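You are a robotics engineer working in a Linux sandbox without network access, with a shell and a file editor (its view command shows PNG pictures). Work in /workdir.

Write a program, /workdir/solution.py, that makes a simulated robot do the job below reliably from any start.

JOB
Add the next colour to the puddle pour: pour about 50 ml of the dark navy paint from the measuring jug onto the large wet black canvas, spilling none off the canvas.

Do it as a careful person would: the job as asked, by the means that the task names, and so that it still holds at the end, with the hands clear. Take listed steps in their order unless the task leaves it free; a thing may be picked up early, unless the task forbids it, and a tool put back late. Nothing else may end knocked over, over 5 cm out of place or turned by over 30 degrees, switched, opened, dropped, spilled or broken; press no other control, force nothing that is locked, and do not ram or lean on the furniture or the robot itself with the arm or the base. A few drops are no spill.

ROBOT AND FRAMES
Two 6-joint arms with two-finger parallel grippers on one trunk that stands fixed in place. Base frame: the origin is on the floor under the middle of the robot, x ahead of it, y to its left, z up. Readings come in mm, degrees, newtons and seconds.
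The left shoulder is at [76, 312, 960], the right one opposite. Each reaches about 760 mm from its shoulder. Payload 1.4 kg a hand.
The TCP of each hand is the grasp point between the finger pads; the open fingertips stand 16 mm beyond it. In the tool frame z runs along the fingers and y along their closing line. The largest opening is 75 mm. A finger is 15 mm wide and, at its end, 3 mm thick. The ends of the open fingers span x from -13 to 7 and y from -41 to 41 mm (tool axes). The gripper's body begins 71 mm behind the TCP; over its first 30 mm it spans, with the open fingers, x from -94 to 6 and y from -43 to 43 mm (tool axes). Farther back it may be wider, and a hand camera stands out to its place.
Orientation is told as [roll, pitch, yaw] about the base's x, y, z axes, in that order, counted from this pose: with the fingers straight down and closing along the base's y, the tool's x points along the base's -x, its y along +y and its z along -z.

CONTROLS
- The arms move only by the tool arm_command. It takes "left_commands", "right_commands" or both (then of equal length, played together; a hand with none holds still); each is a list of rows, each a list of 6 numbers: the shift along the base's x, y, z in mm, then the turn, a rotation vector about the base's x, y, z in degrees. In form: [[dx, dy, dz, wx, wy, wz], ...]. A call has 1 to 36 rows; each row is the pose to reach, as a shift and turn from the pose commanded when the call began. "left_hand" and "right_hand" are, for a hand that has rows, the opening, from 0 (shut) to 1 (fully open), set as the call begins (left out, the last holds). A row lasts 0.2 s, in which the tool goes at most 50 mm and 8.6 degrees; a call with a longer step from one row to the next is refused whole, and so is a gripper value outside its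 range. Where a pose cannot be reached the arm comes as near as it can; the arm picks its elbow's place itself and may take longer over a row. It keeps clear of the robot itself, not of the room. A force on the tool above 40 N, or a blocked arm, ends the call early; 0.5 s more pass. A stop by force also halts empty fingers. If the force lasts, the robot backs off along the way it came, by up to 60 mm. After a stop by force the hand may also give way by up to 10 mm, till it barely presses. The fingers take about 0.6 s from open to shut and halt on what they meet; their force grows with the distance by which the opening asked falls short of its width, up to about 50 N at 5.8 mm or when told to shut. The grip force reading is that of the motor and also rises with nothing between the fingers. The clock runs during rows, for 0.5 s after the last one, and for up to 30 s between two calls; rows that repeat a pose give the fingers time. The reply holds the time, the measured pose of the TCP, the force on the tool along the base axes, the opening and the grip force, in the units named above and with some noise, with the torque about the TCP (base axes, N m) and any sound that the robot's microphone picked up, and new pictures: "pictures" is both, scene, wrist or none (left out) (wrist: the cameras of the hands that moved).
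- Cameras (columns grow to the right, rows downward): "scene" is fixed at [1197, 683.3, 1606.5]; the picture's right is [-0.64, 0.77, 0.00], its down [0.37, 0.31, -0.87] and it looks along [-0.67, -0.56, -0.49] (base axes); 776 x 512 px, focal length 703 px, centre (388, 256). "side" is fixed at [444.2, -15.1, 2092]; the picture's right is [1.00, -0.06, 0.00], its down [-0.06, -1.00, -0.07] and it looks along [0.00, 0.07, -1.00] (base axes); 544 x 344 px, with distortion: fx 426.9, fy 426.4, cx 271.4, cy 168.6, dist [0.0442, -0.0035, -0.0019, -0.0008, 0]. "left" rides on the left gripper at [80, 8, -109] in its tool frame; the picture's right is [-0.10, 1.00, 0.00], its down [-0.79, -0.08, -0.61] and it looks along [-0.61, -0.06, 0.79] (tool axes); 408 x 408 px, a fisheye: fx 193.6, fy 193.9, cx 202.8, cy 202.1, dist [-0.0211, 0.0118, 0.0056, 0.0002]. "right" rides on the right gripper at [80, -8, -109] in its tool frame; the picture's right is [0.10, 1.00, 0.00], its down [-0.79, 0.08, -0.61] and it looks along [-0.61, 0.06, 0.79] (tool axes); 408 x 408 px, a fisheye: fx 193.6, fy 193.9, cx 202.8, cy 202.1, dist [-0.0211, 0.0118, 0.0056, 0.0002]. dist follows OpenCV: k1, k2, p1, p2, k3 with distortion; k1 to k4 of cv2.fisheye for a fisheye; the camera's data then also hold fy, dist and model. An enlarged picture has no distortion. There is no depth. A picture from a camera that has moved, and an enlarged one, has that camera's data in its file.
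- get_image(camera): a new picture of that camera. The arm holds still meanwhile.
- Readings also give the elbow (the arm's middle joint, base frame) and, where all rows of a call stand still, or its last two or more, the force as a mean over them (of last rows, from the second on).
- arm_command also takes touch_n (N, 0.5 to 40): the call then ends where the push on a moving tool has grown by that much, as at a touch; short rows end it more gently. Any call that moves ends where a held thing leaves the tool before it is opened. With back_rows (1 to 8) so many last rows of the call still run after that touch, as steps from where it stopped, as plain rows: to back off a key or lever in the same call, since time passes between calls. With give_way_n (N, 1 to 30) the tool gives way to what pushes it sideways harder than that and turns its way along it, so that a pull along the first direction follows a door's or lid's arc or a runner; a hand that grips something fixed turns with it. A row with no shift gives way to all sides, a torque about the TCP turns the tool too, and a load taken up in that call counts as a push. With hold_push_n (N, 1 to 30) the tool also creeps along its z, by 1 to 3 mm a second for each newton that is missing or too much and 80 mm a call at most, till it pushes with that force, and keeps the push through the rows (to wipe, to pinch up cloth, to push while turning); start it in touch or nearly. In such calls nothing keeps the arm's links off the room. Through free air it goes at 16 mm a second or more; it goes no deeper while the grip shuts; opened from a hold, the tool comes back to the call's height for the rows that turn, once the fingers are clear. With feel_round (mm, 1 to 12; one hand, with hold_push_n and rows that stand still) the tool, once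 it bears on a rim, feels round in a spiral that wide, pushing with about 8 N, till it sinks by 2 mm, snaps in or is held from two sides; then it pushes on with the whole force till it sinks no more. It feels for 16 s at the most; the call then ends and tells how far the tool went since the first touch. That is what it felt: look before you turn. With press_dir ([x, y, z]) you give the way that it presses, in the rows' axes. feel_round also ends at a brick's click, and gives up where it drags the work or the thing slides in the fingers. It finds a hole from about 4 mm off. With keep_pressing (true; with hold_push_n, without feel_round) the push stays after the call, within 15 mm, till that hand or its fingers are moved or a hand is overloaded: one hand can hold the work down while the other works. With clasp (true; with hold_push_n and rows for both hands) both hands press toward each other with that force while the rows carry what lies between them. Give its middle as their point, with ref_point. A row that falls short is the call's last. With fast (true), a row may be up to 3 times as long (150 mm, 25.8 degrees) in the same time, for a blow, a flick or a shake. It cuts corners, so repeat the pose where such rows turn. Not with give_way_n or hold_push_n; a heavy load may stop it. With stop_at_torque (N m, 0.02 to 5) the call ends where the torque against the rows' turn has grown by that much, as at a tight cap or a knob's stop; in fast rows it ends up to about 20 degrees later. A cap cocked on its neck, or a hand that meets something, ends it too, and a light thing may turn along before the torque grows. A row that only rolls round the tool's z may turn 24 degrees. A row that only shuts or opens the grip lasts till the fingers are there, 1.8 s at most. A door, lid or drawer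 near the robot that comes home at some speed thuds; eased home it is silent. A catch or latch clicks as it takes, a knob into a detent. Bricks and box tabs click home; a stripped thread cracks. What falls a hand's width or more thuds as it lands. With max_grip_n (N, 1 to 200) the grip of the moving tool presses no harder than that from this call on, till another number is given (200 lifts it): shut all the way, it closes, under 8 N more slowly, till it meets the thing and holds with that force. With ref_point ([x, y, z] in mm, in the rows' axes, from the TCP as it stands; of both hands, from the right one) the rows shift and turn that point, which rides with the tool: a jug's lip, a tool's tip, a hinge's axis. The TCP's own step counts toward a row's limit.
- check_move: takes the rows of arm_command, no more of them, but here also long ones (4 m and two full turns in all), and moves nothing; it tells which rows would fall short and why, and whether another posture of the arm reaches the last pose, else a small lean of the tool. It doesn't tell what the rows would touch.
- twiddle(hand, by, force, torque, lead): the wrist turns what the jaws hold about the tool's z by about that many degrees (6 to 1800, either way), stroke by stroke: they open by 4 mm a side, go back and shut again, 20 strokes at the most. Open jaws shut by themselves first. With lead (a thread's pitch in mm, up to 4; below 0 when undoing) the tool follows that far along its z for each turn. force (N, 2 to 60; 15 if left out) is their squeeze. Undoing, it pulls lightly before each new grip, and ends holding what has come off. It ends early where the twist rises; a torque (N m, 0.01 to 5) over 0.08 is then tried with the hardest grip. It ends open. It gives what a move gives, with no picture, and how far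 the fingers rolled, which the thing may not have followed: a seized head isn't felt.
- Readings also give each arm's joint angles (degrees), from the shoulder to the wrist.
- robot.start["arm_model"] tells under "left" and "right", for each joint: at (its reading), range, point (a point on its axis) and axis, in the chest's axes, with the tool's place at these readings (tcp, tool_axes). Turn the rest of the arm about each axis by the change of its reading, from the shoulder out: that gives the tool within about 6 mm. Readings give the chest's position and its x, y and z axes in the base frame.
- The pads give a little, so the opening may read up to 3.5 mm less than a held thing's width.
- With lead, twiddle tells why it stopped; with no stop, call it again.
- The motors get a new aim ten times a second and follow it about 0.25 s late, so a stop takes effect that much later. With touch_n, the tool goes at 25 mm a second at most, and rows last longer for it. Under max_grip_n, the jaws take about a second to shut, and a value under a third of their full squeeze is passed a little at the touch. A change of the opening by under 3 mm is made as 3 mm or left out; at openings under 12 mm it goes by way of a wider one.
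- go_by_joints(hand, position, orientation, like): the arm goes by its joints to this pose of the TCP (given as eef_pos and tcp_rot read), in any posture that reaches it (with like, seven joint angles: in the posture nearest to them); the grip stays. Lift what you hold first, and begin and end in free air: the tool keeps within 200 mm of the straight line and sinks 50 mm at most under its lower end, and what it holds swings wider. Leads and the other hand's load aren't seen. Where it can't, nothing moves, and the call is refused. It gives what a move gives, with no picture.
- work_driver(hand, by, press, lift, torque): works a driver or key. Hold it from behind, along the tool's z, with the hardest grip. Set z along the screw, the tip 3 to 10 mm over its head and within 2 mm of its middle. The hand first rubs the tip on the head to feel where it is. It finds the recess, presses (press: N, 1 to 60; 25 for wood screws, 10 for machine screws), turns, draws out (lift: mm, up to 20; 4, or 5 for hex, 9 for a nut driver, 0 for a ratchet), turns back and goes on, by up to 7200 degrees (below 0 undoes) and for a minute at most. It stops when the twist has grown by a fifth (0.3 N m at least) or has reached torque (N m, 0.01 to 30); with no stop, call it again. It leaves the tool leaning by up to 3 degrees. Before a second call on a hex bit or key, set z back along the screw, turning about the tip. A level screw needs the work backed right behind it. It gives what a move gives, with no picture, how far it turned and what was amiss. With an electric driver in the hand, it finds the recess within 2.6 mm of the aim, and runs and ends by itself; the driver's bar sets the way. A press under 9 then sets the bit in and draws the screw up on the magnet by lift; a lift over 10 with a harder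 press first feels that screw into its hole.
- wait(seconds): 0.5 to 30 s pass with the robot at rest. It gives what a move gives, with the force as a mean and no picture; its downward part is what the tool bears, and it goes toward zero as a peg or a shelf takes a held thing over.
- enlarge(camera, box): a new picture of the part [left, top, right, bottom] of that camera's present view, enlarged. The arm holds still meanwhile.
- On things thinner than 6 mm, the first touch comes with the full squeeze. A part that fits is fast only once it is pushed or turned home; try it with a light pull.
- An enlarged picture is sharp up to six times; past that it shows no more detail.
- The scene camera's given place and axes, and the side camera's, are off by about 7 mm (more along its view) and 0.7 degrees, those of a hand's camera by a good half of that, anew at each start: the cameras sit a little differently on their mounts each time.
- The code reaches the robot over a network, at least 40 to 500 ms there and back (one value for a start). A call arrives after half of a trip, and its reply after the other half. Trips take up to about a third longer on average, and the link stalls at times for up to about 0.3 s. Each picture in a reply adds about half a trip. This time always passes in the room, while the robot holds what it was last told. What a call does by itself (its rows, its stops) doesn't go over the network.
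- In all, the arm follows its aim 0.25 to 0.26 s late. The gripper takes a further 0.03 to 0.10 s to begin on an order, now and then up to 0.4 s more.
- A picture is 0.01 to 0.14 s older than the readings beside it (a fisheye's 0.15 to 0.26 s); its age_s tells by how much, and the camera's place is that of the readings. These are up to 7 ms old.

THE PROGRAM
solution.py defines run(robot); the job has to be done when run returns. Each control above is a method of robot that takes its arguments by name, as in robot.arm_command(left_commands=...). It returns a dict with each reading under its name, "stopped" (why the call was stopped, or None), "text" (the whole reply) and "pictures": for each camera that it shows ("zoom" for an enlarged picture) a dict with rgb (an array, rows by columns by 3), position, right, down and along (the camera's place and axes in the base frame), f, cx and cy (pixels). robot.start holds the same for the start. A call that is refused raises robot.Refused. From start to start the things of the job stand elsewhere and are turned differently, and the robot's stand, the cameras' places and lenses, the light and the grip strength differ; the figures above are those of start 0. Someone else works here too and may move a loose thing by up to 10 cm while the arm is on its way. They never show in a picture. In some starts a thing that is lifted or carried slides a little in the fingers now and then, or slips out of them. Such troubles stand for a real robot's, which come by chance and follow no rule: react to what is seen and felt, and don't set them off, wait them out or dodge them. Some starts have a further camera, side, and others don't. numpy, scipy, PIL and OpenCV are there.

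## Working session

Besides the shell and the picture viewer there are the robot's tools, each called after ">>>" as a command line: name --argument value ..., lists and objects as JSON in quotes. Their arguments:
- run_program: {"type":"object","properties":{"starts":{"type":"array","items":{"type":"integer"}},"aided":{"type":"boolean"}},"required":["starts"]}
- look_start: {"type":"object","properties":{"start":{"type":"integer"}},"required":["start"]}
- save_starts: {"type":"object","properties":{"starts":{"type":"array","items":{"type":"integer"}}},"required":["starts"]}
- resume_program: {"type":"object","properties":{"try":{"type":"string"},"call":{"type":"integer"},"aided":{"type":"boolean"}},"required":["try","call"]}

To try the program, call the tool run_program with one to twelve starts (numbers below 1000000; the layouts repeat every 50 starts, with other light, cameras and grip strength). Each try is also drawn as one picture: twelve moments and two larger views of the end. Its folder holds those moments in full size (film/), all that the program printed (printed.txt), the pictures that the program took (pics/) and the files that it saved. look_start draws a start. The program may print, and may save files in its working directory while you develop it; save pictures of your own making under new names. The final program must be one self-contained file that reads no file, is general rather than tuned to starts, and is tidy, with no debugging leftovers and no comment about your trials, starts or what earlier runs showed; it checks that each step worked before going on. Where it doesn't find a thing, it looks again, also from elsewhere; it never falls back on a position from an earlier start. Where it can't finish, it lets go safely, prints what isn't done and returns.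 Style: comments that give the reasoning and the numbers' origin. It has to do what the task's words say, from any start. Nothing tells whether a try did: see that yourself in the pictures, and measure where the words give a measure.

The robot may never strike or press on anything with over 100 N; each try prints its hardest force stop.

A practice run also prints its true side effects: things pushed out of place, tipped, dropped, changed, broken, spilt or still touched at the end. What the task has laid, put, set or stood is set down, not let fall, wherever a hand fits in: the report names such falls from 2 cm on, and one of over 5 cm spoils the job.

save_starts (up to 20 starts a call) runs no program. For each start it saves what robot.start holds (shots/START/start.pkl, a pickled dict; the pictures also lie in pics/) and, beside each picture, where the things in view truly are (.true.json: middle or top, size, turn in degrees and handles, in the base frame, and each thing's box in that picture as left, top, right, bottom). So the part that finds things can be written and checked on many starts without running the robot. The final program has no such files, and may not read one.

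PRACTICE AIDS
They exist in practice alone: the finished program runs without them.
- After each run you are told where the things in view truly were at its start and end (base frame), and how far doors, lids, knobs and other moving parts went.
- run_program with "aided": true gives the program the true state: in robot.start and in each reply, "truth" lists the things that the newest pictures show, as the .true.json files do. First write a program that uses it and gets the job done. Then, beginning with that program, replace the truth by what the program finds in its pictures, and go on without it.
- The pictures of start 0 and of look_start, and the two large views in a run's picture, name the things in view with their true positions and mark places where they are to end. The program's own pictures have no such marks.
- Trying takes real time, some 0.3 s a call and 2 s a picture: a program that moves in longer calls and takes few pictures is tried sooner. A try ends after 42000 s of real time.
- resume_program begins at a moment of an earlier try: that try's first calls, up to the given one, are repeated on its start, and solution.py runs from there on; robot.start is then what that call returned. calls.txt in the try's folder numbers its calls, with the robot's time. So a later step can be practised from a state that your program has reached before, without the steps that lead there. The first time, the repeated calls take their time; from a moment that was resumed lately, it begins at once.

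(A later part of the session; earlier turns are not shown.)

View /workdir/v/a.png

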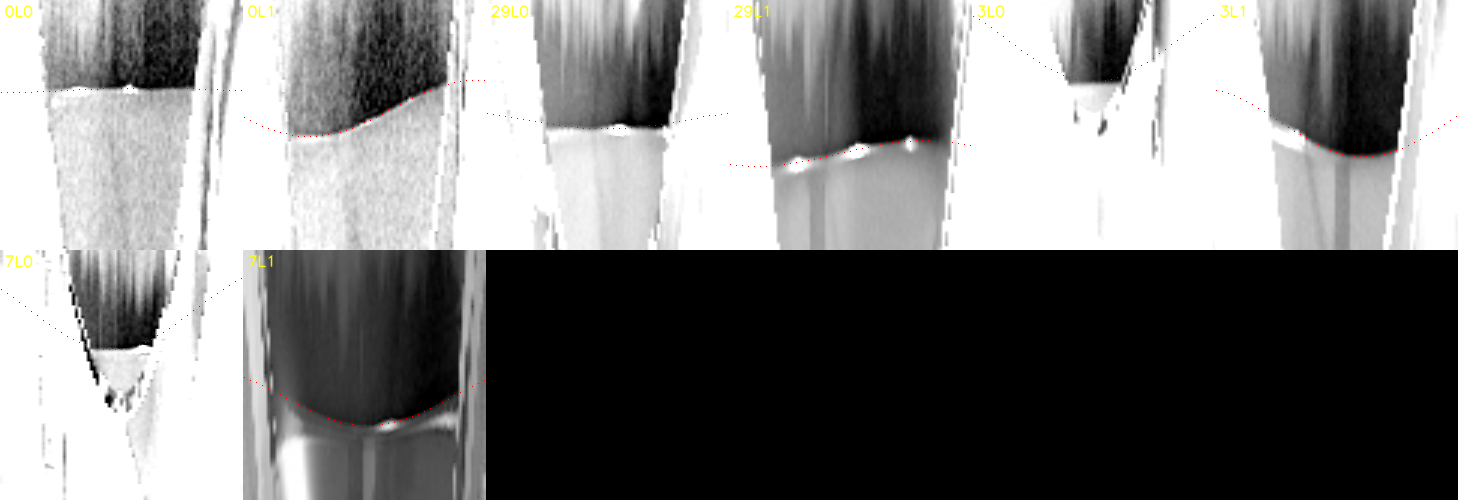

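```bash
cd /workdir && cat build.sh && wc -l src/*.py && cat src/geom.py src/plan.py
```

```text
./mk.sh src/geom.py src/plan.py src/arm.py src/vis.py src/pour.py src/main.py "$@"
  140 src/arm.py
   69 src/devlog.py
  145 src/geom.py
  298 src/main.py
  169 src/plan.py
   56 src/pour.py
  274 src/vis.py
   36 src/vis0.py
 1187 total
import collections
import contextlib
import itertools

import cv2
import numpy as np
from scipy.optimize import least_squares
from scipy.spatial.transform import Rotation

# ---------------------------------------------------------------- the things
# All lengths are mm and all angles degrees. Poses are 4 x 4 matrices.
UP = np.array([0.0, 0.0, 1.0])
TABLE_Z = 900.0
CANVAS_Z = 950.0                      # a 20 mm frame on 30 mm feet
CANVAS_HALF = np.array([305.0, 233.0])
RINGS_ON_CANVAS = np.array([66.0, 56.0])   # the earlier colours, from its middle
RINGS_R = 80.0
# The jug's frame: origin in the middle of its foot, x towards the spout.
JUG_H, FOOT_R, RIM_R, SPOUT = 124.0, 52.0, 66.5, 11.0
LIP = np.array([RIM_R + SPOUT, 0.0, JUG_H])
JUG_WEIGHT = 4.8                      # N, about a third full
JUG_MASS_CENTRE = np.array([0.0, 0.0, 40.0])

# ------------------------------------------------------------------ the arms
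# Link lengths and joint ranges as given by robot.start["arm_model"]. Joints:
# base yaw, shoulder, elbow, wrist pitch, wrist yaw, roll.
HANDS = ("left", "right")
BASE = {"left": np.array([60.0, 300.0, 960.0]), "right": np.array([60.0, -300.0, 960.0])}
UPPER, FORE = 264.0, np.hypot(245.0, 60.0)
ELBOW_STRAIGHT = np.arctan2(60.0, 245.0)
LOW = np.array([-140.0, -88.0, 2.0, -88.0, -88.0, -118.0])
HIGH = np.array([140.0, 118.0, 175.0, 88.0, 88.0, 118.0])
STIFFNESS = np.array([80.0, 80.0, 80.0, 10.0, 10.0, 10.0])   # N m / rad, from sag under load
DOWN = np.diag([-1.0, 1.0, -1.0, 1.0])     # the tool with its fingers straight down
CAMERA_IN_TOOL = np.array([80.0, 0.0, -109.0])


class GiveUp(Exception):
    """A step that cannot be finished; the text says which."""


class TryAgain(Exception):
    """The jug does not stand, or is not held, as planned: let go and look afresh."""


# ------------------------------------------------------------------ geometry
def turn(axis, degrees):
    """Rotation(s) about the x, y or z axis."""
    a = np.radians(np.asarray(degrees, float))
    i, j = {"x": (1, 2), "y": (2, 0), "z": (0, 1)}[axis]
    m = np.broadcast_to(np.eye(4), a.shape + (4, 4)).copy()
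    m[..., i, i] = m[..., j, j] = np.cos(a)
    m[..., j, i], m[..., i, j] = np.sin(a), -np.sin(a)
    return m


def shift(x=0.0, y=0.0, z=0.0):
    """Translation(s)."""
    p = np.stack(np.broadcast_arrays(x, y, z), -1)
    m = np.broadcast_to(np.eye(4), p.shape[:-1] + (4, 4)).copy()
    m[..., :3, 3] = p
    return m


def spin(vector, about=(0.0, 0.0, 0.0)):
    """Rotation by a rotation vector (degrees) about a point."""
    m = np.eye(4)
    m[:3, :3] = Rotation.from_rotvec(vector, degrees=True).as_matrix()
    m[:3, 3] = about - m[:3, :3] @ about
    return m


def rotation_between(a, b):
    return Rotation.from_matrix(b[:3, :3] @ a[:3, :3].T).as_rotvec(degrees=True)


def apply(pose, points):
    return points @ pose[:3, :3].T + pose[:3, 3]


def unit(v):
    return v / np.maximum(np.linalg.norm(v, axis=-1, keepdims=True), 1e-9)


def direction(degrees):
    a = np.radians(degrees)
    return np.stack([np.cos(a), np.sin(a), 0 * a], -1)


def bearing(v):
    return np.degrees(np.arctan2(v[..., 1], v[..., 0]))


def wrap(degrees):
    return (degrees + 180.0) % 360.0 - 180.0


def grid(*ranges):
    return np.stack(np.meshgrid(*ranges), -1).reshape(-1, len(ranges))


def eased(n):
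    """n fractions up to 1 that begin and end at rest (minimum jerk)."""
    s = np.arange(1, n + 1) / n
    return s ** 3 * (10 - 15 * s + 6 * s * s)


def blend(a, b, s):
    """The pose a fraction s of the way from a to b."""
    return shift(*(b[:3, 3] - a[:3, 3]) * s) @ spin(rotation_between(a, b) * s, a[:3, 3]) @ a


def forward(hand, q):
    """The tool's pose at these joint angles."""
    return (shift(*BASE[hand]) @ turn("z", q[0]) @ shift(20) @ turn("y", q[1]) @ shift(z=UPPER)
            @ turn("y", q[2] - 90) @ shift(245, 0, 60) @ turn("y", q[3]) @ shift(74)
            @ turn("z", q[4]) @ turn("x", q[5]) @ shift(166.3, 0, -44) @ turn("y", 90))


def inverse(hand, poses):
    """Joint angles for the pose(s), and the mm by which the arm could still stretch."""
    x, y, z, p = (poses[..., :3, k] for k in range(4))
    wrist = p - 166.3 * z - 44 * x - BASE[hand]
    yaw = np.arctan2(wrist[..., 1], wrist[..., 0])
    out, across = direction(np.degrees(yaw)), direction(np.degrees(yaw) + 90)
    pitch = np.arctan2(-z[..., 2], (z * out).sum(-1))
    above = out * np.sin(pitch)[..., None] + np.cos(pitch)[..., None] * [0, 0, 1]
    far = (wrist * out).sum(-1) - 20 - 74 * np.cos(pitch)
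    high = wrist[..., 2] + 74 * np.sin(pitch)
    span = np.hypot(far, high)
    bend = np.arccos(np.clip((span ** 2 - UPPER ** 2 - FORE ** 2) / (2 * UPPER * FORE), -1, 1))
    shoulder = np.arctan2(far, high) - np.arctan2(FORE * np.sin(bend), UPPER + FORE * np.cos(bend))
    elbow = bend + ELBOW_STRAIGHT
    q = np.stack([yaw, shoulder, elbow, pitch - shoulder - elbow + np.pi / 2,
                  np.arcsin(np.clip((z * across).sum(-1), -1, 1)),
                  np.arctan2((y * above).sum(-1), -(x * above).sum(-1))], -1)
    return wrap(np.degrees(q)), UPPER + FORE - span


def slack(hand, poses):
    """How far the pose(s) lie inside the arm's range: degrees of a joint or mm of stretch."""
    q, stretch = inverse(hand, poses)
    return np.minimum(np.minimum(q - LOW, HIGH - q).min(-1), stretch - 5)


# ------------------------------------------------------------------ planning
# The jug is too wide for the jaws and its handle too far from its weight, so it
# is pinched by the wall, one finger inside and one outside. The fingers slant
# along the rim: the flatter they lie, the farther the arm reaches, but the
# less wall they hold and the lower the hand's camera hangs. Hence these costs.
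SLANT_COST = {45: 0, 52: 0, 58: 6, 63: 28, 68: 70}
# Places on the rim, in degrees from the spout, where the fingers (20 mm ahead
# of the pinch, 45 mm behind it) miss both spout and handle.
PINCH_PLACES = np.r_[64:149:7, 228:313:7]
POUR_PLACE = 134         # from here the jug tips by a roll, and the fingers stay dry
MAX_TILT = 70.0
POUR_GAP = 40.0          # under the jug; joint friction lets it sink 10 to 15 mm
HOVER = 58.0             # fingertips some 20 mm over the rim
RELAY_LIFT = 32.0        # joint friction and the pads' give take some 10 mm off it
CARRY_LIFT = CANVAS_Z - TABLE_Z + POUR_GAP
PULL_IN = 0.4            # at full stretch a lift costs about this much reach per mm

# One errand with the jug: which hand pinches it how, whether it pours, where it sets it down.
Step = collections.namedtuple("Step", "hand pinch pours stand")


def pinch(place, slant, side):
    """The tool's pose in the jug's frame; side 1 has the jug on the hand's left."""
    # As deep as the gripper's body, 71 mm behind the pads, lets the fingers go. They bear on
    # the wall from their tips back to the rim, so the pads lie 8 mm ahead of the tangent point.
    depth = min(25, 71 * np.cos(np.radians(slant)) - 10)
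    return (turn("z", place * side) @ shift(60, 0, JUG_H - depth) @ turn("z", 90 * side) @ shift(8)
            @ turn("x", 6 * side) @ turn("y", -slant) @ DOWN)


def standing(points, yaw):
    return shift(points[..., 0], points[..., 1], points[..., 2]) @ turn("z", yaw)


def tipped(tilt):
    """The jug tipped along x, its lip over the origin and its foot POUR_GAP above it."""
    pose = turn("y", tilt) @ shift(*-LIP)
    foot = apply(pose, np.array([FOOT_R, 0, 0]))[2]
    return shift(z=POUR_GAP + np.hypot(foot, 15)) @ pose


def inward(hand, points):
    return unit((BASE[hand] - points) * [1, 1, 0])


def lift_slack(hand, poses, height):
    """The slack of taking hold at the pose(s) and of lifting from there."""
    lifted = poses.copy()
    lifted[..., :3, 3] += PULL_IN * height * inward(hand, poses[..., :3, 3]) + [0, 0, height]
    return np.minimum(slack(hand, poses), slack(hand, lifted))


def shortage(value, least, enough):
    """A cost: nothing from `enough` up, rising below it, barred under `least`."""
    return np.where(value < least, np.inf, np.maximum(enough - value, 0))


def canvas_gap(canvas, points):
    """Level distance from the canvas's outline, negative over the canvas."""
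    d = np.abs(apply(np.linalg.inv(canvas), points)[..., :2]) - CANVAS_HALF
    return np.linalg.norm(np.maximum(d, 0), axis=-1) + np.minimum(d.max(-1), 0)


def rings_of(canvas):
    return apply(canvas, np.r_[RINGS_ON_CANVAS, 0])


def other(hand):
    return HANDS[1 - HANDS.index(hand)]


def plan_pour(hand, grip, canvas):
    """(cost, pose under the lip): as near the rings' middle as this grip reaches,
    with the spout turned to the other hand, whose camera watches the puddle."""
    rings = rings_of(canvas)
    short, yaws = np.arange(0.0, 120.0, 4.0)[:, None], np.arange(-180.0, 180.0, 4.0)
    spots = rings + short[..., None] * inward(hand, rings)
    poses = standing(spots, yaws)
    spare = np.min([slack(hand, poses @ (tipped(t) @ grip)) for t in (50, 60, MAX_TILT)], 0)
    # Upright, the jug reaches up to 90 mm less far.
    nearer = shift(*90 * inward(hand, rings)) @ poses
    spare = np.minimum(spare, slack(hand, nearer @ (tipped(0) @ grip)))
    away = np.abs(wrap(yaws - bearing(BASE[other(hand)] - rings)))
    cost = (short * (0.5 + short / 60) + 0.4 * shortage(-away, -100, -30) + shortage(spare, 5, 12)
            + shortage(-canvas_gap(canvas, spots), 110, 150))
    best = np.unravel_index(np.argmin(cost), cost.shape)
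    return cost[best], poses[best]


class Room:
    """The table round the jug. Only the strip between the jug's last place and the canvas
    is known to be free. edge is (point on the table's edge, direction into the table)."""

    def __init__(self, origin, canvas, edge):
        self.origin, self.canvas, self.into = origin, canvas, edge[1]
        self.along = np.cross(self.into, UP)
        self.along *= np.sign(self.along @ (canvas[:3, 3] - origin))
        steps = np.arange(-300.0, 301.0, 12.0)
        spots = origin + grid(steps, steps, [0.0])
        # Places to stand the jug: its foot's radius is 52 mm, and places are known to about 15 mm.
        cost = (shortage((spots - edge[0]) @ self.into, 62, 90) + shortage((spots - origin) @ self.along, -15, 0)
                + shortage(canvas_gap(canvas, spots), 76, 105)
                + shortage(canvas_gap(canvas, (spots + origin) / 2), 66, 66)
                + 0.04 * np.linalg.norm(spots - origin, axis=1))
        self.spots, self.spot_cost = spots[np.isfinite(cost)], cost[np.isfinite(cost)]

    def crowding(self, poses):
        """The cost of the hand's camera hanging close to the wet canvas, and of the
        wrist standing out beside the jug, where bottles taller than it are kept."""
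        camera = (poses @ shift(*CAMERA_IN_TOOL))[..., :3, 3]
        wrist = (poses @ shift(-44, 0, -140))[..., :3, 3] - self.origin
        return (3 * shortage(np.maximum(canvas_gap(self.canvas, camera), camera[..., 2] - CANVAS_Z), 16, 32)
                + 1.5 * np.minimum(wrist @ self.into + 85, -wrist @ self.along - 70).clip(0))

    def effort(self, hand, poses, lift=HOVER, least=4):
        """The cost of taking hold at the pose(s): crowded, near full stretch, or with the wrist bent aside."""
        return (self.crowding(poses) + shortage(lift_slack(hand, poses, lift), least, least + 14)
                + 0.2 * np.abs(inverse(hand, poses)[0][..., 4]))


def plan_step(jug, room, relay_cost, margin):
    """What to do next with the jug: take it for the pour, or first stand it where and how
    the pouring hand can take it. margin is reach to keep in hand."""
    canvas, spots, yaws = room.canvas, room.spots, np.arange(-180.0, 180.0, 10.0)
    stands = standing(spots[:, None], yaws)
    # The handle hangs lower than the canvas's top.
    place_cost = room.spot_cost[:, None] + shortage(canvas_gap(canvas, (stands @ shift(-96))[..., :3, 3]), 15, 35)
    stand_cost = np.full(place_cost.shape, np.inf)
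    above_table = jug[2, 3] - TABLE_Z     # a jug that has slipped may stand on the canvas

    options = []
    for hand, slant in itertools.product(HANDS, SLANT_COST):
        # With the jug between the two hands, the pouring hand never hides the puddle.
        how = POUR_PLACE, slant, 1 if hand == "right" else -1
        grip = pinch(*how)
        cost = plan_pour(hand, grip, canvas)[0] + SLANT_COST[slant]
        if np.isfinite(cost):
            now = shortage(lift_slack(hand, jug @ grip, CARRY_LIFT - above_table) - margin, 2, 12)
            now += room.crowding(jug @ grip)
            later = room.effort(hand, stands @ grip, CARRY_LIFT, 9) + place_cost
            stand_cost = np.minimum(stand_cost, cost + later)
            if not above_table:
                options.append((cost + now, Step(hand, how, True, jug)))
            elif np.isfinite(later).any():
                options.append((cost + now, Step(hand, how, True, stands.reshape(-1, 4, 4)[later.argmin()])))

    if np.isfinite(stand_cost).any():
        # A stand that is only turned part of the way is worth a second move.
        best_yaw, best_spot = yaws[stand_cost.min(0).argmin()], spots[stand_cost.min(1).argmin()]
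        partway = 0.2 * np.linalg.norm(spots - best_spot, axis=1)[:, None] + 0.8 * np.abs(wrap(yaws - best_yaw))
        stand_cost = np.minimum(stand_cost, stand_cost.min() + 70 + place_cost + partway)
        keep = np.argsort(stand_cost, 0)[:12], np.arange(len(yaws))
        stands, stand_cost = stands[keep].reshape(-1, 4, 4), stand_cost[keep].ravel()

        for hand, side, slant in itertools.product(HANDS, (1, -1), SLANT_COST):
            grips = pinch(PINCH_PLACES, slant, side)
            takes = room.effort(hand, jug @ grips, least=4 + margin)
            for place, grip, take in zip(PINCH_PLACES, grips, takes):
                if np.isfinite(take):
                    put = room.effort(hand, stands @ grip, CARRY_LIFT if above_table else HOVER)
                    cost = relay_cost + SLANT_COST[slant] + take + put + stand_cost
                    options.append((cost.min(), Step(hand, (place, slant, side), False, stands[cost.argmin()])))

    cost, step = min(options, key=lambda option: option[0], default=(np.inf, None))
    if not np.isfinite(cost):
        raise GiveUp("no hand can bring the jug over the canvas")
    return step
```

```bash
cd /workdir && cat src/arm.py src/pour.py
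```

```text
# -------------------------------------------------------------------- moving
def within_reach(hand, poses, empty=False):
    """The poses, each drawn in towards the shoulder as far as it must be. An empty hand
    may also raise its fingers, about its camera so that nothing comes lower."""
    poses = np.array(poses)
    changes = grid(np.arange(200.0), np.arange(0.0, 31.0, 1.5) if empty else [0.0])
    for i in np.flatnonzero(slack(hand, poses) < 4):
        frame = standing(apply(poses[i], CAMERA_IN_TOOL), bearing(poses[i, :3, 3] - BASE[hand]))
        tries = frame @ shift(-changes[:, 0]) @ turn("y", -changes[:, 1]) @ (np.linalg.inv(frame) @ poses[i])
        room = np.minimum(slack(hand, tries), 4)
        if room.max() < -2:
            raise GiveUp(f"the {hand} arm cannot follow its way")
        poses[i] = tries[np.argmin(changes @ [1, 5] - 25 * room)]
    return poses


def viewpoint(hand, heading, out, height, pitch):
    """The tool's pose that has its camera this far out from the shoulder and this high."""
    return (shift(*BASE[hand][:2], height) @ turn("z", heading) @ shift(out)
            @ turn("y", pitch - 90) @ DOWN @ shift(*-CAMERA_IN_TOOL))


class Arm:
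    """One arm, driven by absolute poses. Its joints are soft, so each pose is sent
    raised by as much as the load will pull it down."""

    def __init__(self, robot, hand):
        self.robot, self.hand = robot, hand
        self.read(robot.start)
        self.sent = self.aim = self.pose
        self.grip = None          # the tool's pose in the jug's frame while it holds it
        self.load = self.pinch_width = 0.0
        self.at_jug = False       # whether the fingers may be down over its rim

    def read(self, reply):
        roll, pitch, yaw = reply[self.hand + "_tcp_rot"]
        self.pose = (shift(*reply[self.hand + "_eef_pos"]) @ turn("z", yaw) @ turn("y", pitch)
                     @ turn("x", roll) @ DOWN)
        self.width = reply[self.hand + "_gripper_width"]
        self.clock = reply["clock"]

    def raised(self, pose, load):
        q = inverse(self.hand, pose)[0]
        if load:
            centre = apply(np.linalg.inv(self.grip), JUG_MASS_CENTRE)
            heights = [apply(forward(self.hand, q + d), centre)[2] for d in np.eye(7, 6) * 0.01]
            lever = (np.array(heights[:6]) - heights[6]) / np.radians(0.01) / 1000
            q = q + np.degrees(load * lever / STIFFNESS)
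        # A pose beyond the arm's range would make the robot drop its command.
        q[2] = max(q[2], 28.0)
        return forward(self.hand, np.clip(q, LOW + 1.5, HIGH - 1.5))

    def follow(self, poses, opening=None, load=None, **options):
        """Go through the poses, one a row, taking the load up or off on the way."""
        poses = within_reach(self.hand, poses, self.grip is None)
        loads = self.load + ((self.load if load is None else load) - self.load) * eased(len(poses))
        ahead = [self.raised(p, w) for p, w in zip(poses, loads)]
        self.aim, self.load = poses[-1], loads[-1]
        if opening is not None:
            options[self.hand + "_hand"] = opening
        stops = 0
        while ahead:
            rows, last = [], self.sent
            while ahead and len(rows) < 36:
                # A row may span 50 mm and 8.6 degrees; longer steps are divided.
                parts = max(np.linalg.norm(ahead[0][:3, 3] - last[:3, 3]) / 45,
                            np.linalg.norm(rotation_between(last, ahead[0])) / 8)
                last = ahead.pop(0) if parts <= 1 else blend(last, ahead[0], 1 / np.ceil(parts))
                rows.append(last)
            options[self.hand + "_commands"] = [
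                np.r_[p[:3, 3] - self.sent[:3, 3], rotation_between(self.sent, p)].tolist() for p in rows]
            reply = self.robot.arm_command(**options)
            self.read(reply)
            self.sent = rows[-1]
            stopped = reply["stopped"] or "out of reach" in reply["text"]
            if stopped:
                self.sent = self.pose      # the robot now counts from where the tool is
            if self.grip is not None and (self.width < 1.2 or "left the tool" in reply["text"]):
                self.aim, self.grip, self.load = self.pose, None, 0.0
                raise TryAgain
            if stopped:
                stops += 1
                if stops > 1:
                    self.aim = self.pose
                    raise GiveUp(f"the {self.hand} arm was stopped on its way")
                # Joint friction can pass for a force, so the rest is tried once more.
                reached = np.argmin([np.linalg.norm(p[:3, 3] - self.pose[:3, 3])
                                     + 5 * np.linalg.norm(rotation_between(p, self.pose)) for p in rows])
                ahead = [blend(self.pose, rows[reached], s) for s in eased(4)] + rows[reached:] + ahead
        return reply

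    def line(self, pose, mm=25.0, degrees=4.0, **options):
        """Straight to the pose, at a mean of so many mm or degrees a row."""
        rows = max(np.linalg.norm(pose[:3, 3] - self.aim[:3, 3]) / mm,
                   np.linalg.norm(rotation_between(self.aim, pose)) / degrees, 3)
        return self.follow([blend(self.aim, pose, s) for s in eased(int(min(rows, 36)))], **options)

    def swing(self, *poses, **options):
        """Through the poses by turning each joint evenly, for long ways through free air."""
        q = inverse(self.hand, within_reach(self.hand, [self.aim, *poses], True))[0]
        return self.follow([forward(self.hand, a + (b - a) * s) for a, b in zip(q, q[1:])
                            for s in eased(int(max(np.abs(b - a).max() / 6, 3)))], **options)

    def lift(self, base, start, end, rows, **options):
        """Straight up or down between two heights over a pose."""
        return self.follow(shift(z=start + (end - start) * eased(rows)) @ base, **options)

    def hold(self, rows, **options):
        return self.follow([self.aim] * rows, **options)

    def unfold(self):
        """From the start, where the hand may hang below the table's edge: first straight
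        up, with the fingers leaning outward, as the wrist needs it at that height."""
        p = self.pose[:3, 3]
        high = shift(p[0], p[1], max(p[2] + 40, 1090.0))
        self.line(high @ turn("z", bearing(p - BASE[self.hand])) @ turn("y", -35) @ DOWN, opening=1.0)
        self.park()

    def folded(self, heading):
        return viewpoint(self.hand, heading, 30, 1140, 45)

    def reach_out(self, pose, **options):
        """Turn while still folded and only then stretch, so as not to sweep over the table."""
        return self.swing(self.folded(inverse(self.hand, pose)[0][0]), pose, **options)

    def park(self):
        """Folded over its own shoulder, where it hides nothing from the scene camera."""
        if self.at_jug:
            self.hold(2, opening=0.45)
            self.lift(self.aim, 0, np.clip(1110 - self.aim[2, 3], 60, 100), 7)
            self.at_jug = False
        parked = self.folded(20 if self.hand == "left" else -20)
        if not np.allclose(self.aim, parked, atol=0.01):
            self.swing(self.folded(inverse(self.hand, self.aim)[0][0]), parked, opening=1.0)

    def slid(self):
        """The curved wall holds the jaws the wider apart the more of it lies between them."""
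        return abs(self.width - self.pinch_width) > 1 + 0.2 * self.pinch_width


# ------------------------------------------------------- measuring the paint
WANTED = 50.0            # ml
ENOUGH = 41.0            # ml; topping up from here would overshoot by more than is missing
PUDDLE_DEPTH = 4.0       # to which this paint spreads on the wet canvas
DRY_TILT = 38.0          # a jug half full begins to run at 40 degrees
SLOW_FLOW = 1.5          # ml/s
# Once the jug is told to tip back, paint comes for this many seconds, and these ml from the spout.
STOP_TIME, AFTER_RUN = 1.3, 2.5


class Puddle:
    """The poured paint, seen as the dark disc that covers the light rings."""
    HALF, DRIFT = 90, 36     # the square that is looked at, and how far the view may wander

    def __init__(self, picture, rings):
        self.rings, self.drift = rings, np.zeros(2)
        self.before = self.lightness(picture, self.HALF)
        points = self.square(self.HALF)
        inside = np.linalg.norm(points, axis=-1) < RINGS_R + 3
        self.white = np.percentile(self.before[inside], 85)
        self.light = inside & (self.before > 0.5 * self.white)
        self.points = points[self.light]

    @staticmethod
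    def square(half):
        steps = np.arange(-half, half + 1.0)
        return np.stack(np.meshgrid(steps, steps), -1)

    def lightness(self, picture, half):
        """The red channel, in which gold and copper are light too, over the canvas's black."""
        red = top_view(picture, self.rings, half)[..., 0]
        return red - np.percentile(red, 20)

    def ml(self, picture):
        # The soft arm lets its camera wander, so what is left of the rings is first laid on
        # their first picture. Paint only darkens: light where there was none is a mismatch.
        wide = self.lightness(picture, self.HALF + self.DRIFT)
        fit = cv2.matchTemplate(np.float32(wide > 0.5 * self.white), np.float32(self.light) - 0.6, cv2.TM_CCORR)
        drifts = self.square(self.DRIFT)
        row, column = np.unravel_index(np.argmax(fit - 3 * np.linalg.norm(drifts - self.drift, axis=-1)), fit.shape)
        self.drift = drifts[row, column]
        now = wide[row:row + len(self.light), column:column + len(self.light)]
        covered = (now < 0.35 * self.before)[self.light]
        if covered.sum() < 80:
            return 0.0
        # A disc, since part of the puddle may lie unseen on the black; of equal ones, the smallest.
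        guess = np.r_[np.median(self.points[covered], 0), np.sqrt(covered.sum() / 2)]

        def misfit(disc):
            within = 0.5 + 0.5 * np.tanh((disc[2] - np.linalg.norm(self.points[::3] - disc[:2], axis=1)) / 3)
            return np.r_[within - covered[::3], 0.12 * (disc - guess)[:2]]

        self.disc = least_squares(misfit, guess, max_nfev=25).x
        return np.pi * self.disc[2] ** 2 * PUDDLE_DEPTH / 1000
```

```bash
cd /workdir && cat src/main.py src/devlog.py
```

```text
# ------------------------------------------------------------------- the job
class Job:
    def __init__(self, robot):
        self.robot = robot
        self.arms = {hand: Arm(robot, hand) for hand in HANDS}
        self.jug = self.canvas = self.edge = None     # as surveyed
        self.rings_seen = None            # in the scene camera's own terms
        self.correction = np.zeros(3)     # added to what the survey sees
        self.stand = None                 # where the jug in the hand is to be set down
        self.puddle = None
        self.poured = 0.0

    # -------- looking
    def zoom(self, camera, picture, points):
        return self.robot.enlarge(camera=camera, box=box_around(picture, points))["pictures"]["zoom"]

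    def picture(self, camera):
        return self.robot.get_image(camera=camera)["pictures"][camera]

    def views(self):
        """(camera, picture) of the table: the scene camera's twice, then each hand's from above."""
        for _ in range(2):
            yield "scene", self.picture("scene")
        for inwards, hand in itertools.product((15, -35), HANDS):
            arm = self.arms[hand]
            arm.reach_out(viewpoint(hand, inwards if hand == "right" else -inwards, 200, 1215, 50))
            yield hand, self.picture(hand)
            arm.park()

    def see_jug(self, camera, picture, table):
        for guess in jug_places(Edges(picture), table, 4, 80, 3):
            at = guess[:3, 3]
            edges = Edges(self.zoom(camera, picture, [circle(at, 80), circle(at + JUG_H * UP, 115)]))
            sight = unit(at - picture["position"])
            places = across_view(picture, at, 10) + np.arange(-90, 91, 15)[:, None, None] * sight
            score, jug, lead = find_jug(edges, places.reshape(-1, 3))
            if score > 0.62 and lead > 0.025:
                return jug

    def see_canvas(self, camera, picture, places):
        score, rings = find_rings(picture, places)
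        if score > 0.65:
            close = self.zoom(camera, picture, circle(rings[:3, 3], 130))
            score, rings = find_rings(close, across_view(picture, rings[:3, 3], 10))
            lead, canvas = find_canvas(picture, rings[:3, 3])
            if score > 0.7 and lead > 0.05:
                self.rings_seen = rings[:3, 3] if camera == "scene" else None
                return self.level(canvas, CANVAS_Z)

    def level(self, pose, height):
        return standing(np.r_[(pose[:3, 3] + self.correction)[:2], height], bearing(pose[:3, 0]))

    def survey(self):
        """Find the jug, the canvas and the table's edge, looking on till all are seen."""
        # Once paint covers the rings, the canvas is taken to lie where it was last seen.
        jug, canvas = None, self.canvas if self.poured else None
        for camera, picture in self.views():
            # A hand camera's place and lean are less sure, and with them the table's height.
            heights = [0] if camera == "scene" else [-45, -15, 15, 45]
            table = grid(np.arange(100, 1100, 6.0), np.arange(-1000, 1000, 6.0), TABLE_Z + np.array(heights))
            table = table[in_view(picture, project(picture, table + 50 * UP))]
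            if jug is None:
                jug = self.see_jug(camera, picture, table)
            if canvas is None:
                canvas = self.see_canvas(camera, picture, table + (CANVAS_Z - TABLE_Z) * UP)
            if jug is None or canvas is None:
                continue
            if self.edge is None:
                score, edge = find_edge(picture, jug[:3, 3], canvas)
                self.edge = edge if score > 0.15 else None
            if self.edge is not None:
                self.canvas = canvas
                self.jug = self.level(jug, TABLE_Z if canvas_gap(canvas, jug[:3, 3] + self.correction) > 0 else CANVAS_Z)
                return self.park()
        missing = "the upright jug" if jug is None else "the canvas" if canvas is None else "the table's edge"
        raise GiveUp(missing + " is not to be seen")

    def canvas_moved(self):
        """Whether someone has shifted the canvas since it was seen; if so, it is placed anew."""
        if self.rings_seen is None or self.poured:
            return False
        picture = self.picture("scene")
        steps = np.arange(-150.0, 151.0, 6.0)
        canvas = self.see_canvas("scene", picture, self.rings_seen + grid(steps, steps, [0.0]))
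        moved = canvas is not None and np.linalg.norm(rings_of(canvas) - rings_of(self.canvas)) > 15
        if moved:
            self.canvas = canvas
        return moved

    # -------- handling the jug
    def aim_at_jug(self, arm, grip):
        """The jug's pose in this arm's readings. They are off by up to 25 mm and 6 degrees, so the
        hand aims by its own camera, from 70 mm over the rim, which then shows as an open ellipse."""
        rise = max(JUG_H + 70 - apply(grip, CAMERA_IN_TOOL)[2], 95)
        look = self.jug @ shift(*(rise * UP - 35 * unit(grip[:3, 2] * [1, 1, 0]))) @ grip
        arm.reach_out(look, opening=0.5)
        score, seen = refind_jug(self.picture(arm.hand), self.jug)
        # A true fit scores 0.5 to 0.7 and a chance one up to 0.45: a weak one must be seen twice.
        if score < 0.54:
            first = seen
            arm.line(shift(z=25) @ arm.aim, mm=5)
            score, seen = refind_jug(self.picture(arm.hand), self.jug)
            if score < 0.46 or np.linalg.norm((seen - first)[:3, 3]) > 20:
                raise TryAgain
        return seen

    def take(self, arm, place, slant, side):
        """Pinch the jug's wall. Returns the shift from surveyed places to this arm's readings."""
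        grip = pinch(place, slant, side)
        seen = self.aim_at_jug(arm, grip)
        offset = apply(seen, grip[:3, 3]) - apply(self.jug, grip[:3, 3])
        goals = [seen @ pinch(place, flatter, side) for flatter in range(slant, 71)]
        goals = [goal for goal in goals if slack(arm.hand, goal) > 4]
        if not goals or np.hypot(*offset[:2]) > 35:
            # The survey was off or the jug has been moved: the plan no longer holds.
            self.correction += offset * [1, 1, 0]
            raise TryAgain
        if self.canvas_moved():
            raise TryAgain
        goal = goals[0]
        arm.line(shift(z=HOVER) @ goal, mm=10)
        arm.at_jug = True
        arm.lift(goal, HOVER, -2, 8)
        # A finger that stands on the rim leaves the hand high.
        if arm.pose[2, 3] - goal[2, 3] > 7:
            arm.lift(goal, -2, -8, 3)
        if arm.pose[2, 3] - goal[2, 3] > 12:
            raise TryAgain
        arm.hold(5, opening=0.0)
        # The 3 mm wall, being curved, keeps the jaws 4 to 13 mm apart.
        if not 3 < arm.width < 16:
            raise TryAgain
        arm.grip, arm.pinch_width = np.linalg.inv(shift(*offset) @ self.jug) @ goal, arm.width
        return shift(*offset)

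    def lift(self, arm):
        """Raise the jug just clear, and make sure that it has come up in the fingers."""
        start = arm.pose[2, 3]
        base = shift(z=start - arm.aim[2, 3]) @ arm.aim
        arm.lift(base, arm.aim[2, 3] - start, RELAY_LIFT, 10, load=JUG_WEIGHT)
        short = start + RELAY_LIFT - arm.pose[2, 3]
        if short > 8:
            arm.lift(base, RELAY_LIFT, RELAY_LIFT + min(short, 25) - 4, 5)
        if arm.slid() or arm.pose[2, 3] - start < 15:
            raise TryAgain

    def carry(self, arm, to):
        """Move the jug straight there, gently, since paint slops. It rises before
        it goes and sinks as it arrives, so that it clears the canvas's edge."""
        start = arm.aim @ np.linalg.inv(arm.grip)
        rise = to[2, 3] - start[2, 3]
        end = shift(z=-rise) @ within_reach(arm.hand, [to @ arm.grip])[0] @ np.linalg.inv(arm.grip)
        way = max(np.linalg.norm((end - start)[:3, 3]) / 25, np.linalg.norm(rotation_between(start, end)) / 6)
        across, up = eased(int(min(10 + way, 30))), eased(4 + int(abs(rise) / 12))
        # The two motions share three rows, in which each barely moves.
        first, second = (up, across) if rise > 0 else (across, up)
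        first, second = np.r_[first, np.ones(len(second) - 3)], np.r_[np.zeros(len(first) - 3), second]
        up, across = (first, second) if rise > 0 else (second, first)
        arm.follow([shift(z=rise * u) @ blend(start, end, a) @ arm.grip for u, a in zip(up, across)])

    def put(self, arm):
        """Set the jug down on its stand: let the table take its weight, then open by degrees."""
        self.carry(arm, shift(z=RELAY_LIFT) @ self.stand)
        arm.line(shift(z=-4) @ self.stand @ arm.grip, mm=3.5)
        arm.hold(6, load=-1.0)
        arm.aim, arm.grip, arm.load = arm.pose, None, 0.0
        arm.hold(2, opening=(arm.width + 4) / 75)

    def park(self):
        """Leave the jug standing and both hands clear."""
        for arm in sorted(self.arms.values(), key=lambda arm: arm.at_jug):
            if arm.grip is not None:
                with contextlib.suppress(TryAgain):
                    self.put(arm)
            arm.park()

    # -------- pouring
    def watch(self, arm):
        """Bring this arm's camera as near over the rings as it gets, clear of the other hand."""
        way = rings_of(self.canvas) - BASE[arm.hand]
        arm.reach_out(viewpoint(arm.hand, bearing(way), np.clip(np.hypot(*way[:2]) - 430, 100, 280), 1232, 35))

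    def gauge(self, arm):
        """A function that gives the ml lying on the rings, as this arm's camera sees them."""
        picture = self.picture(arm.hand)
        if not self.poured:
            rings = rings_of(self.canvas)
            close = self.zoom(arm.hand, picture, across_view(picture, rings, 190))
            rings = find_rings(close, across_view(picture, rings, 130))[1][:3, 3]
            close = self.zoom(arm.hand, picture, circle(rings, 135))
            score, rings = find_rings(close, across_view(picture, rings, 10))
            if score < 0.7:
                raise TryAgain
            self.puddle = Puddle(close, rings)
        area = circle(self.puddle.rings[:3, 3], 135)
        return lambda: self.puddle.ml(self.zoom(arm.hand, picture, area))

    def tip(self, arm, spot, tilt, rows):
        arm.follow([spot @ tipped(self.tilt + (tilt - self.tilt) * s) @ arm.grip for s in eased(rows)])
        self.tilt = tilt

    def dose(self, arm, spot, gauge, period):
        """Tip on by little steps while the paint runs slowly, and back in time for the wanted amount."""
        seen = [(0.0, self.poured)]      # (seconds, ml)
        now = 0.0
        while True:
            now += period
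            ml = max(gauge(), seen[-1][1])
            then, earlier = next((s for s in reversed(seen) if s[0] < now - 0.7), seen[0])
            seen.append((now, ml))
            rate = (ml - earlier) / (now - then)
            if ml + AFTER_RUN + rate * (STOP_TIME + period) >= WANTED:
                break
            if rate < SLOW_FLOW:
                if self.tilt >= MAX_TILT or arm.slid():
                    break
                # A degree frees some 18 ml.
                self.tip(arm, spot, self.tilt + (0.7 if ml < 1 else 0.4), 1)
                now += 0.6 + 0.6 * period
        self.tip(arm, spot, self.tilt - 9, 4)
        # The spout drains and the puddle spreads out within some five seconds.
        arm.hold(22)
        self.poured = float(np.median([gauge() for _ in range(3)]))

    def pour(self, arm, offset):
        """Bring the lifted jug over the rings, pour, and turn it upright there."""
        for _ in range(3):
            cost, spot = plan_pour(arm.hand, arm.grip, offset @ self.canvas)
            if not np.isfinite(cost):
                raise TryAgain
            self.carry(arm, spot @ tipped(0))
            if arm.slid():
                raise TryAgain
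            if not self.canvas_moved():
                break
        watcher = self.arms[other(arm.hand)]
        self.watch(watcher)
        self.tilt = 0.0
        try:
            self.tip(arm, spot, DRY_TILT, 26)
            gauge = self.gauge(watcher)
            # Pictures carry no time, so three of them are timed between pauses of known length.
            clocks = []
            for pictures in (0, 0, 3):
                for _ in range(pictures):
                    gauge()
                clocks.append(arm.hold(1)["clock"])
            period = max((clocks[2] - 2 * clocks[1] + clocks[0]) / 3, 0.2)
            # The least that a fresh start of the flow brings is about 10 ml.
            for _ in range(3):
                if self.poured < ENOUGH and not arm.slid():
                    self.dose(arm, spot, gauge, period)
        finally:
            if arm.grip is not None:
                self.tip(arm, spot, 0.0, 36)
        if self.poured < ENOUGH and not arm.slid():
            raise GiveUp("no more paint is seen to come")

    def do(self):
        for arm in self.arms.values():
            arm.unfold()
        relays, failures, origin = 0, 0, None
        while relays + failures < 10:
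            self.survey()
            if self.jug[2, 3] == TABLE_Z:
                if self.poured >= ENOUGH:
                    return
                origin = self.jug[:3, 3]
            elif origin is None:
                raise GiveUp("the jug stands on the canvas, and no free place for it is known")
            room = Room(origin, self.canvas, (self.edge[0] + self.correction, self.edge[1]))
            step = plan_step(self.jug, room, 40 + 30 * relays, min(2 * failures, 6))
            arm = self.arms[step.hand]
            try:
                offset = self.take(arm, *step.pinch)
                self.stand = offset @ step.stand
                self.lift(arm)
                if step.pours and self.poured < ENOUGH:
                    self.pour(arm, offset)
                else:
                    relays += 1
            except TryAgain:
                failures += 1
            self.park()
        raise GiveUp("the jug could not be taken and held")


def run(robot):
    job = Job(robot)
    try:
        job.do()
        print(f"Poured about {job.poured:.0f} ml; the jug stands on the table.")
    except (GiveUp, robot.Refused) as why:
        print(f"Not done: {why}. About {job.poured:.0f} of {WANTED:.0f} ml are poured.")
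        try:
            job.park()
        except (GiveUp, robot.Refused) as why:
            print(f"The hands could not be brought clear: {why}.")
# ---- development only
import pickle as _pk, time as _tm, sys as _sys
np.set_printoptions(precision=1, suppress=True, linewidth=200)
class Spy:
    def __init__(s, robot):
        s._r = robot; s.start = robot.start; s.Refused = robot.Refused; s.log = []; s.tag = ''; s.truth = {}
        s._f = open('log.pkl', 'wb'); s._note('start', {}, robot.start, 0)
    def _note(s, name, kw, r, dt):
        r = dict(r); r.pop('arm_model', None)
        for t in r.get('truth', []): s.truth[t['name']] = t
        r['pictures'] = {k: dict(p, rgb=cv2.imencode('.png', p['rgb'], [cv2.IMWRITE_PNG_COMPRESSION, 1])[1].tobytes()) for k, p in r.get('pictures', {}).items()}
        st = []; f = _sys._getframe(2)
        while f and f.f_code.co_name != 'run': st.append(f.f_code.co_name); f = f.f_back
        arms = {h: dict(aim=a.aim, load=a.load, grip=a.grip, pose=a.pose) for h, a in getattr(s, 'arms', {}).items()}
        _pk.dump(dict(name=name, kw=kw, r=r, dt=dt, tag=s.tag, stack=st, arms=arms), s._f); s._f.flush()
    def note(s, **kw):
        _pk.dump(dict(name='note', **kw), s._f); s._f.flush()
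    def __getattr__(s, name):
        if name == 'arms': raise AttributeError
        def call(**kw):
            t = _tm.time(); r = getattr(s._r, name)(**kw); s._note(name, kw, r, _tm.time() - t); return r
        return call
_Arm_init = Arm.__init__
def _init(self, robot, hand):
    _Arm_init(self, robot, hand)
    if not hasattr(robot, 'arms'): robot.arms = {}
    robot.arms[hand] = self
Arm.__init__ = _init
_spy = None
def _logged(name):
    f = globals()[name]
    def g(*a, **k):
        t = _tm.process_time(); r = f(*a, **k); _spy.note(fn=name, out=tuple(r), cpu=_tm.process_time() - t); return r
    globals()[name] = g
for _n in ('find_jug', 'refind_jug', 'find_rings', 'find_canvas', 'find_edge', 'plan_step'): _logged(_n)
_ml = Puddle.ml
def _ml2(self, p):
    t = _tm.process_time(); r = _ml(self, p); _spy.note(fn='ml', out=r, disc=getattr(self,'disc',None), cpu=_tm.process_time() - t); return r
Puddle.ml = _ml2
def _level(job, tag):
    J = job.jug[:3, 3]; a = min(job.arms.values(), key=lambda a: np.linalg.norm(J - BASE[a.hand])); d = J - BASE[a.hand]
    _spy.tag = 'x'; a.reach_out(viewpoint(a.hand, bearing(d), max(60, np.hypot(*d[:2]) - 135), J[2] + 255, 60)); a.hold(4)
    _spy.tag = tag; p = job.picture(a.hand); F = refind_jug(p, job.jug)[1]
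    for m in (0, 5): job.zoom(a.hand, p, apply(F, circle(JUG_H * UP, 66 + m)))
    _spy.tag = 'x'; a.park(); _spy.tag = ''
_survey = Job.survey
def _survey2(self):
    first = self.jug is None; _survey(self)
    if first: _level(self, 'L0')
    elif self.poured and self.jug[2, 3] == TABLE_Z:
        _level(self, 'L1'); _spy.tag = 'end'
        for c in ('scene', 'side'):
            if c in _spy.start['pictures']: self.zoom(c, _spy.start['pictures'][c], circle(rings_of(self.canvas), 200))
        _spy.tag = ''
Job.survey = _survey2
_watch = Job.watch
def _watch2(self, w):
    arm = self.arms[other(w.hand)]; _spy.tag = 'held'
    J = (arm.pose @ np.linalg.inv(arm.grip))[:3, 3]; self.zoom('scene', _spy.start['pictures']['scene'], [circle(J, 100), circle(J + JUG_H * UP, 130)]); _spy.tag = ''
    return _watch(self, w)
Job.watch = _watch2
_dose = Job.dose
def _dose2(self, arm, spot, gauge, period):
    _spy.note(fn='dose', spot=spot, period=period, canvas=self.canvas); return _dose(self, arm, spot, gauge, period)
Job.dose = _dose2
_run = run
def run(robot):
    global _spy
    _spy = Spy(robot); _run(_spy)
```

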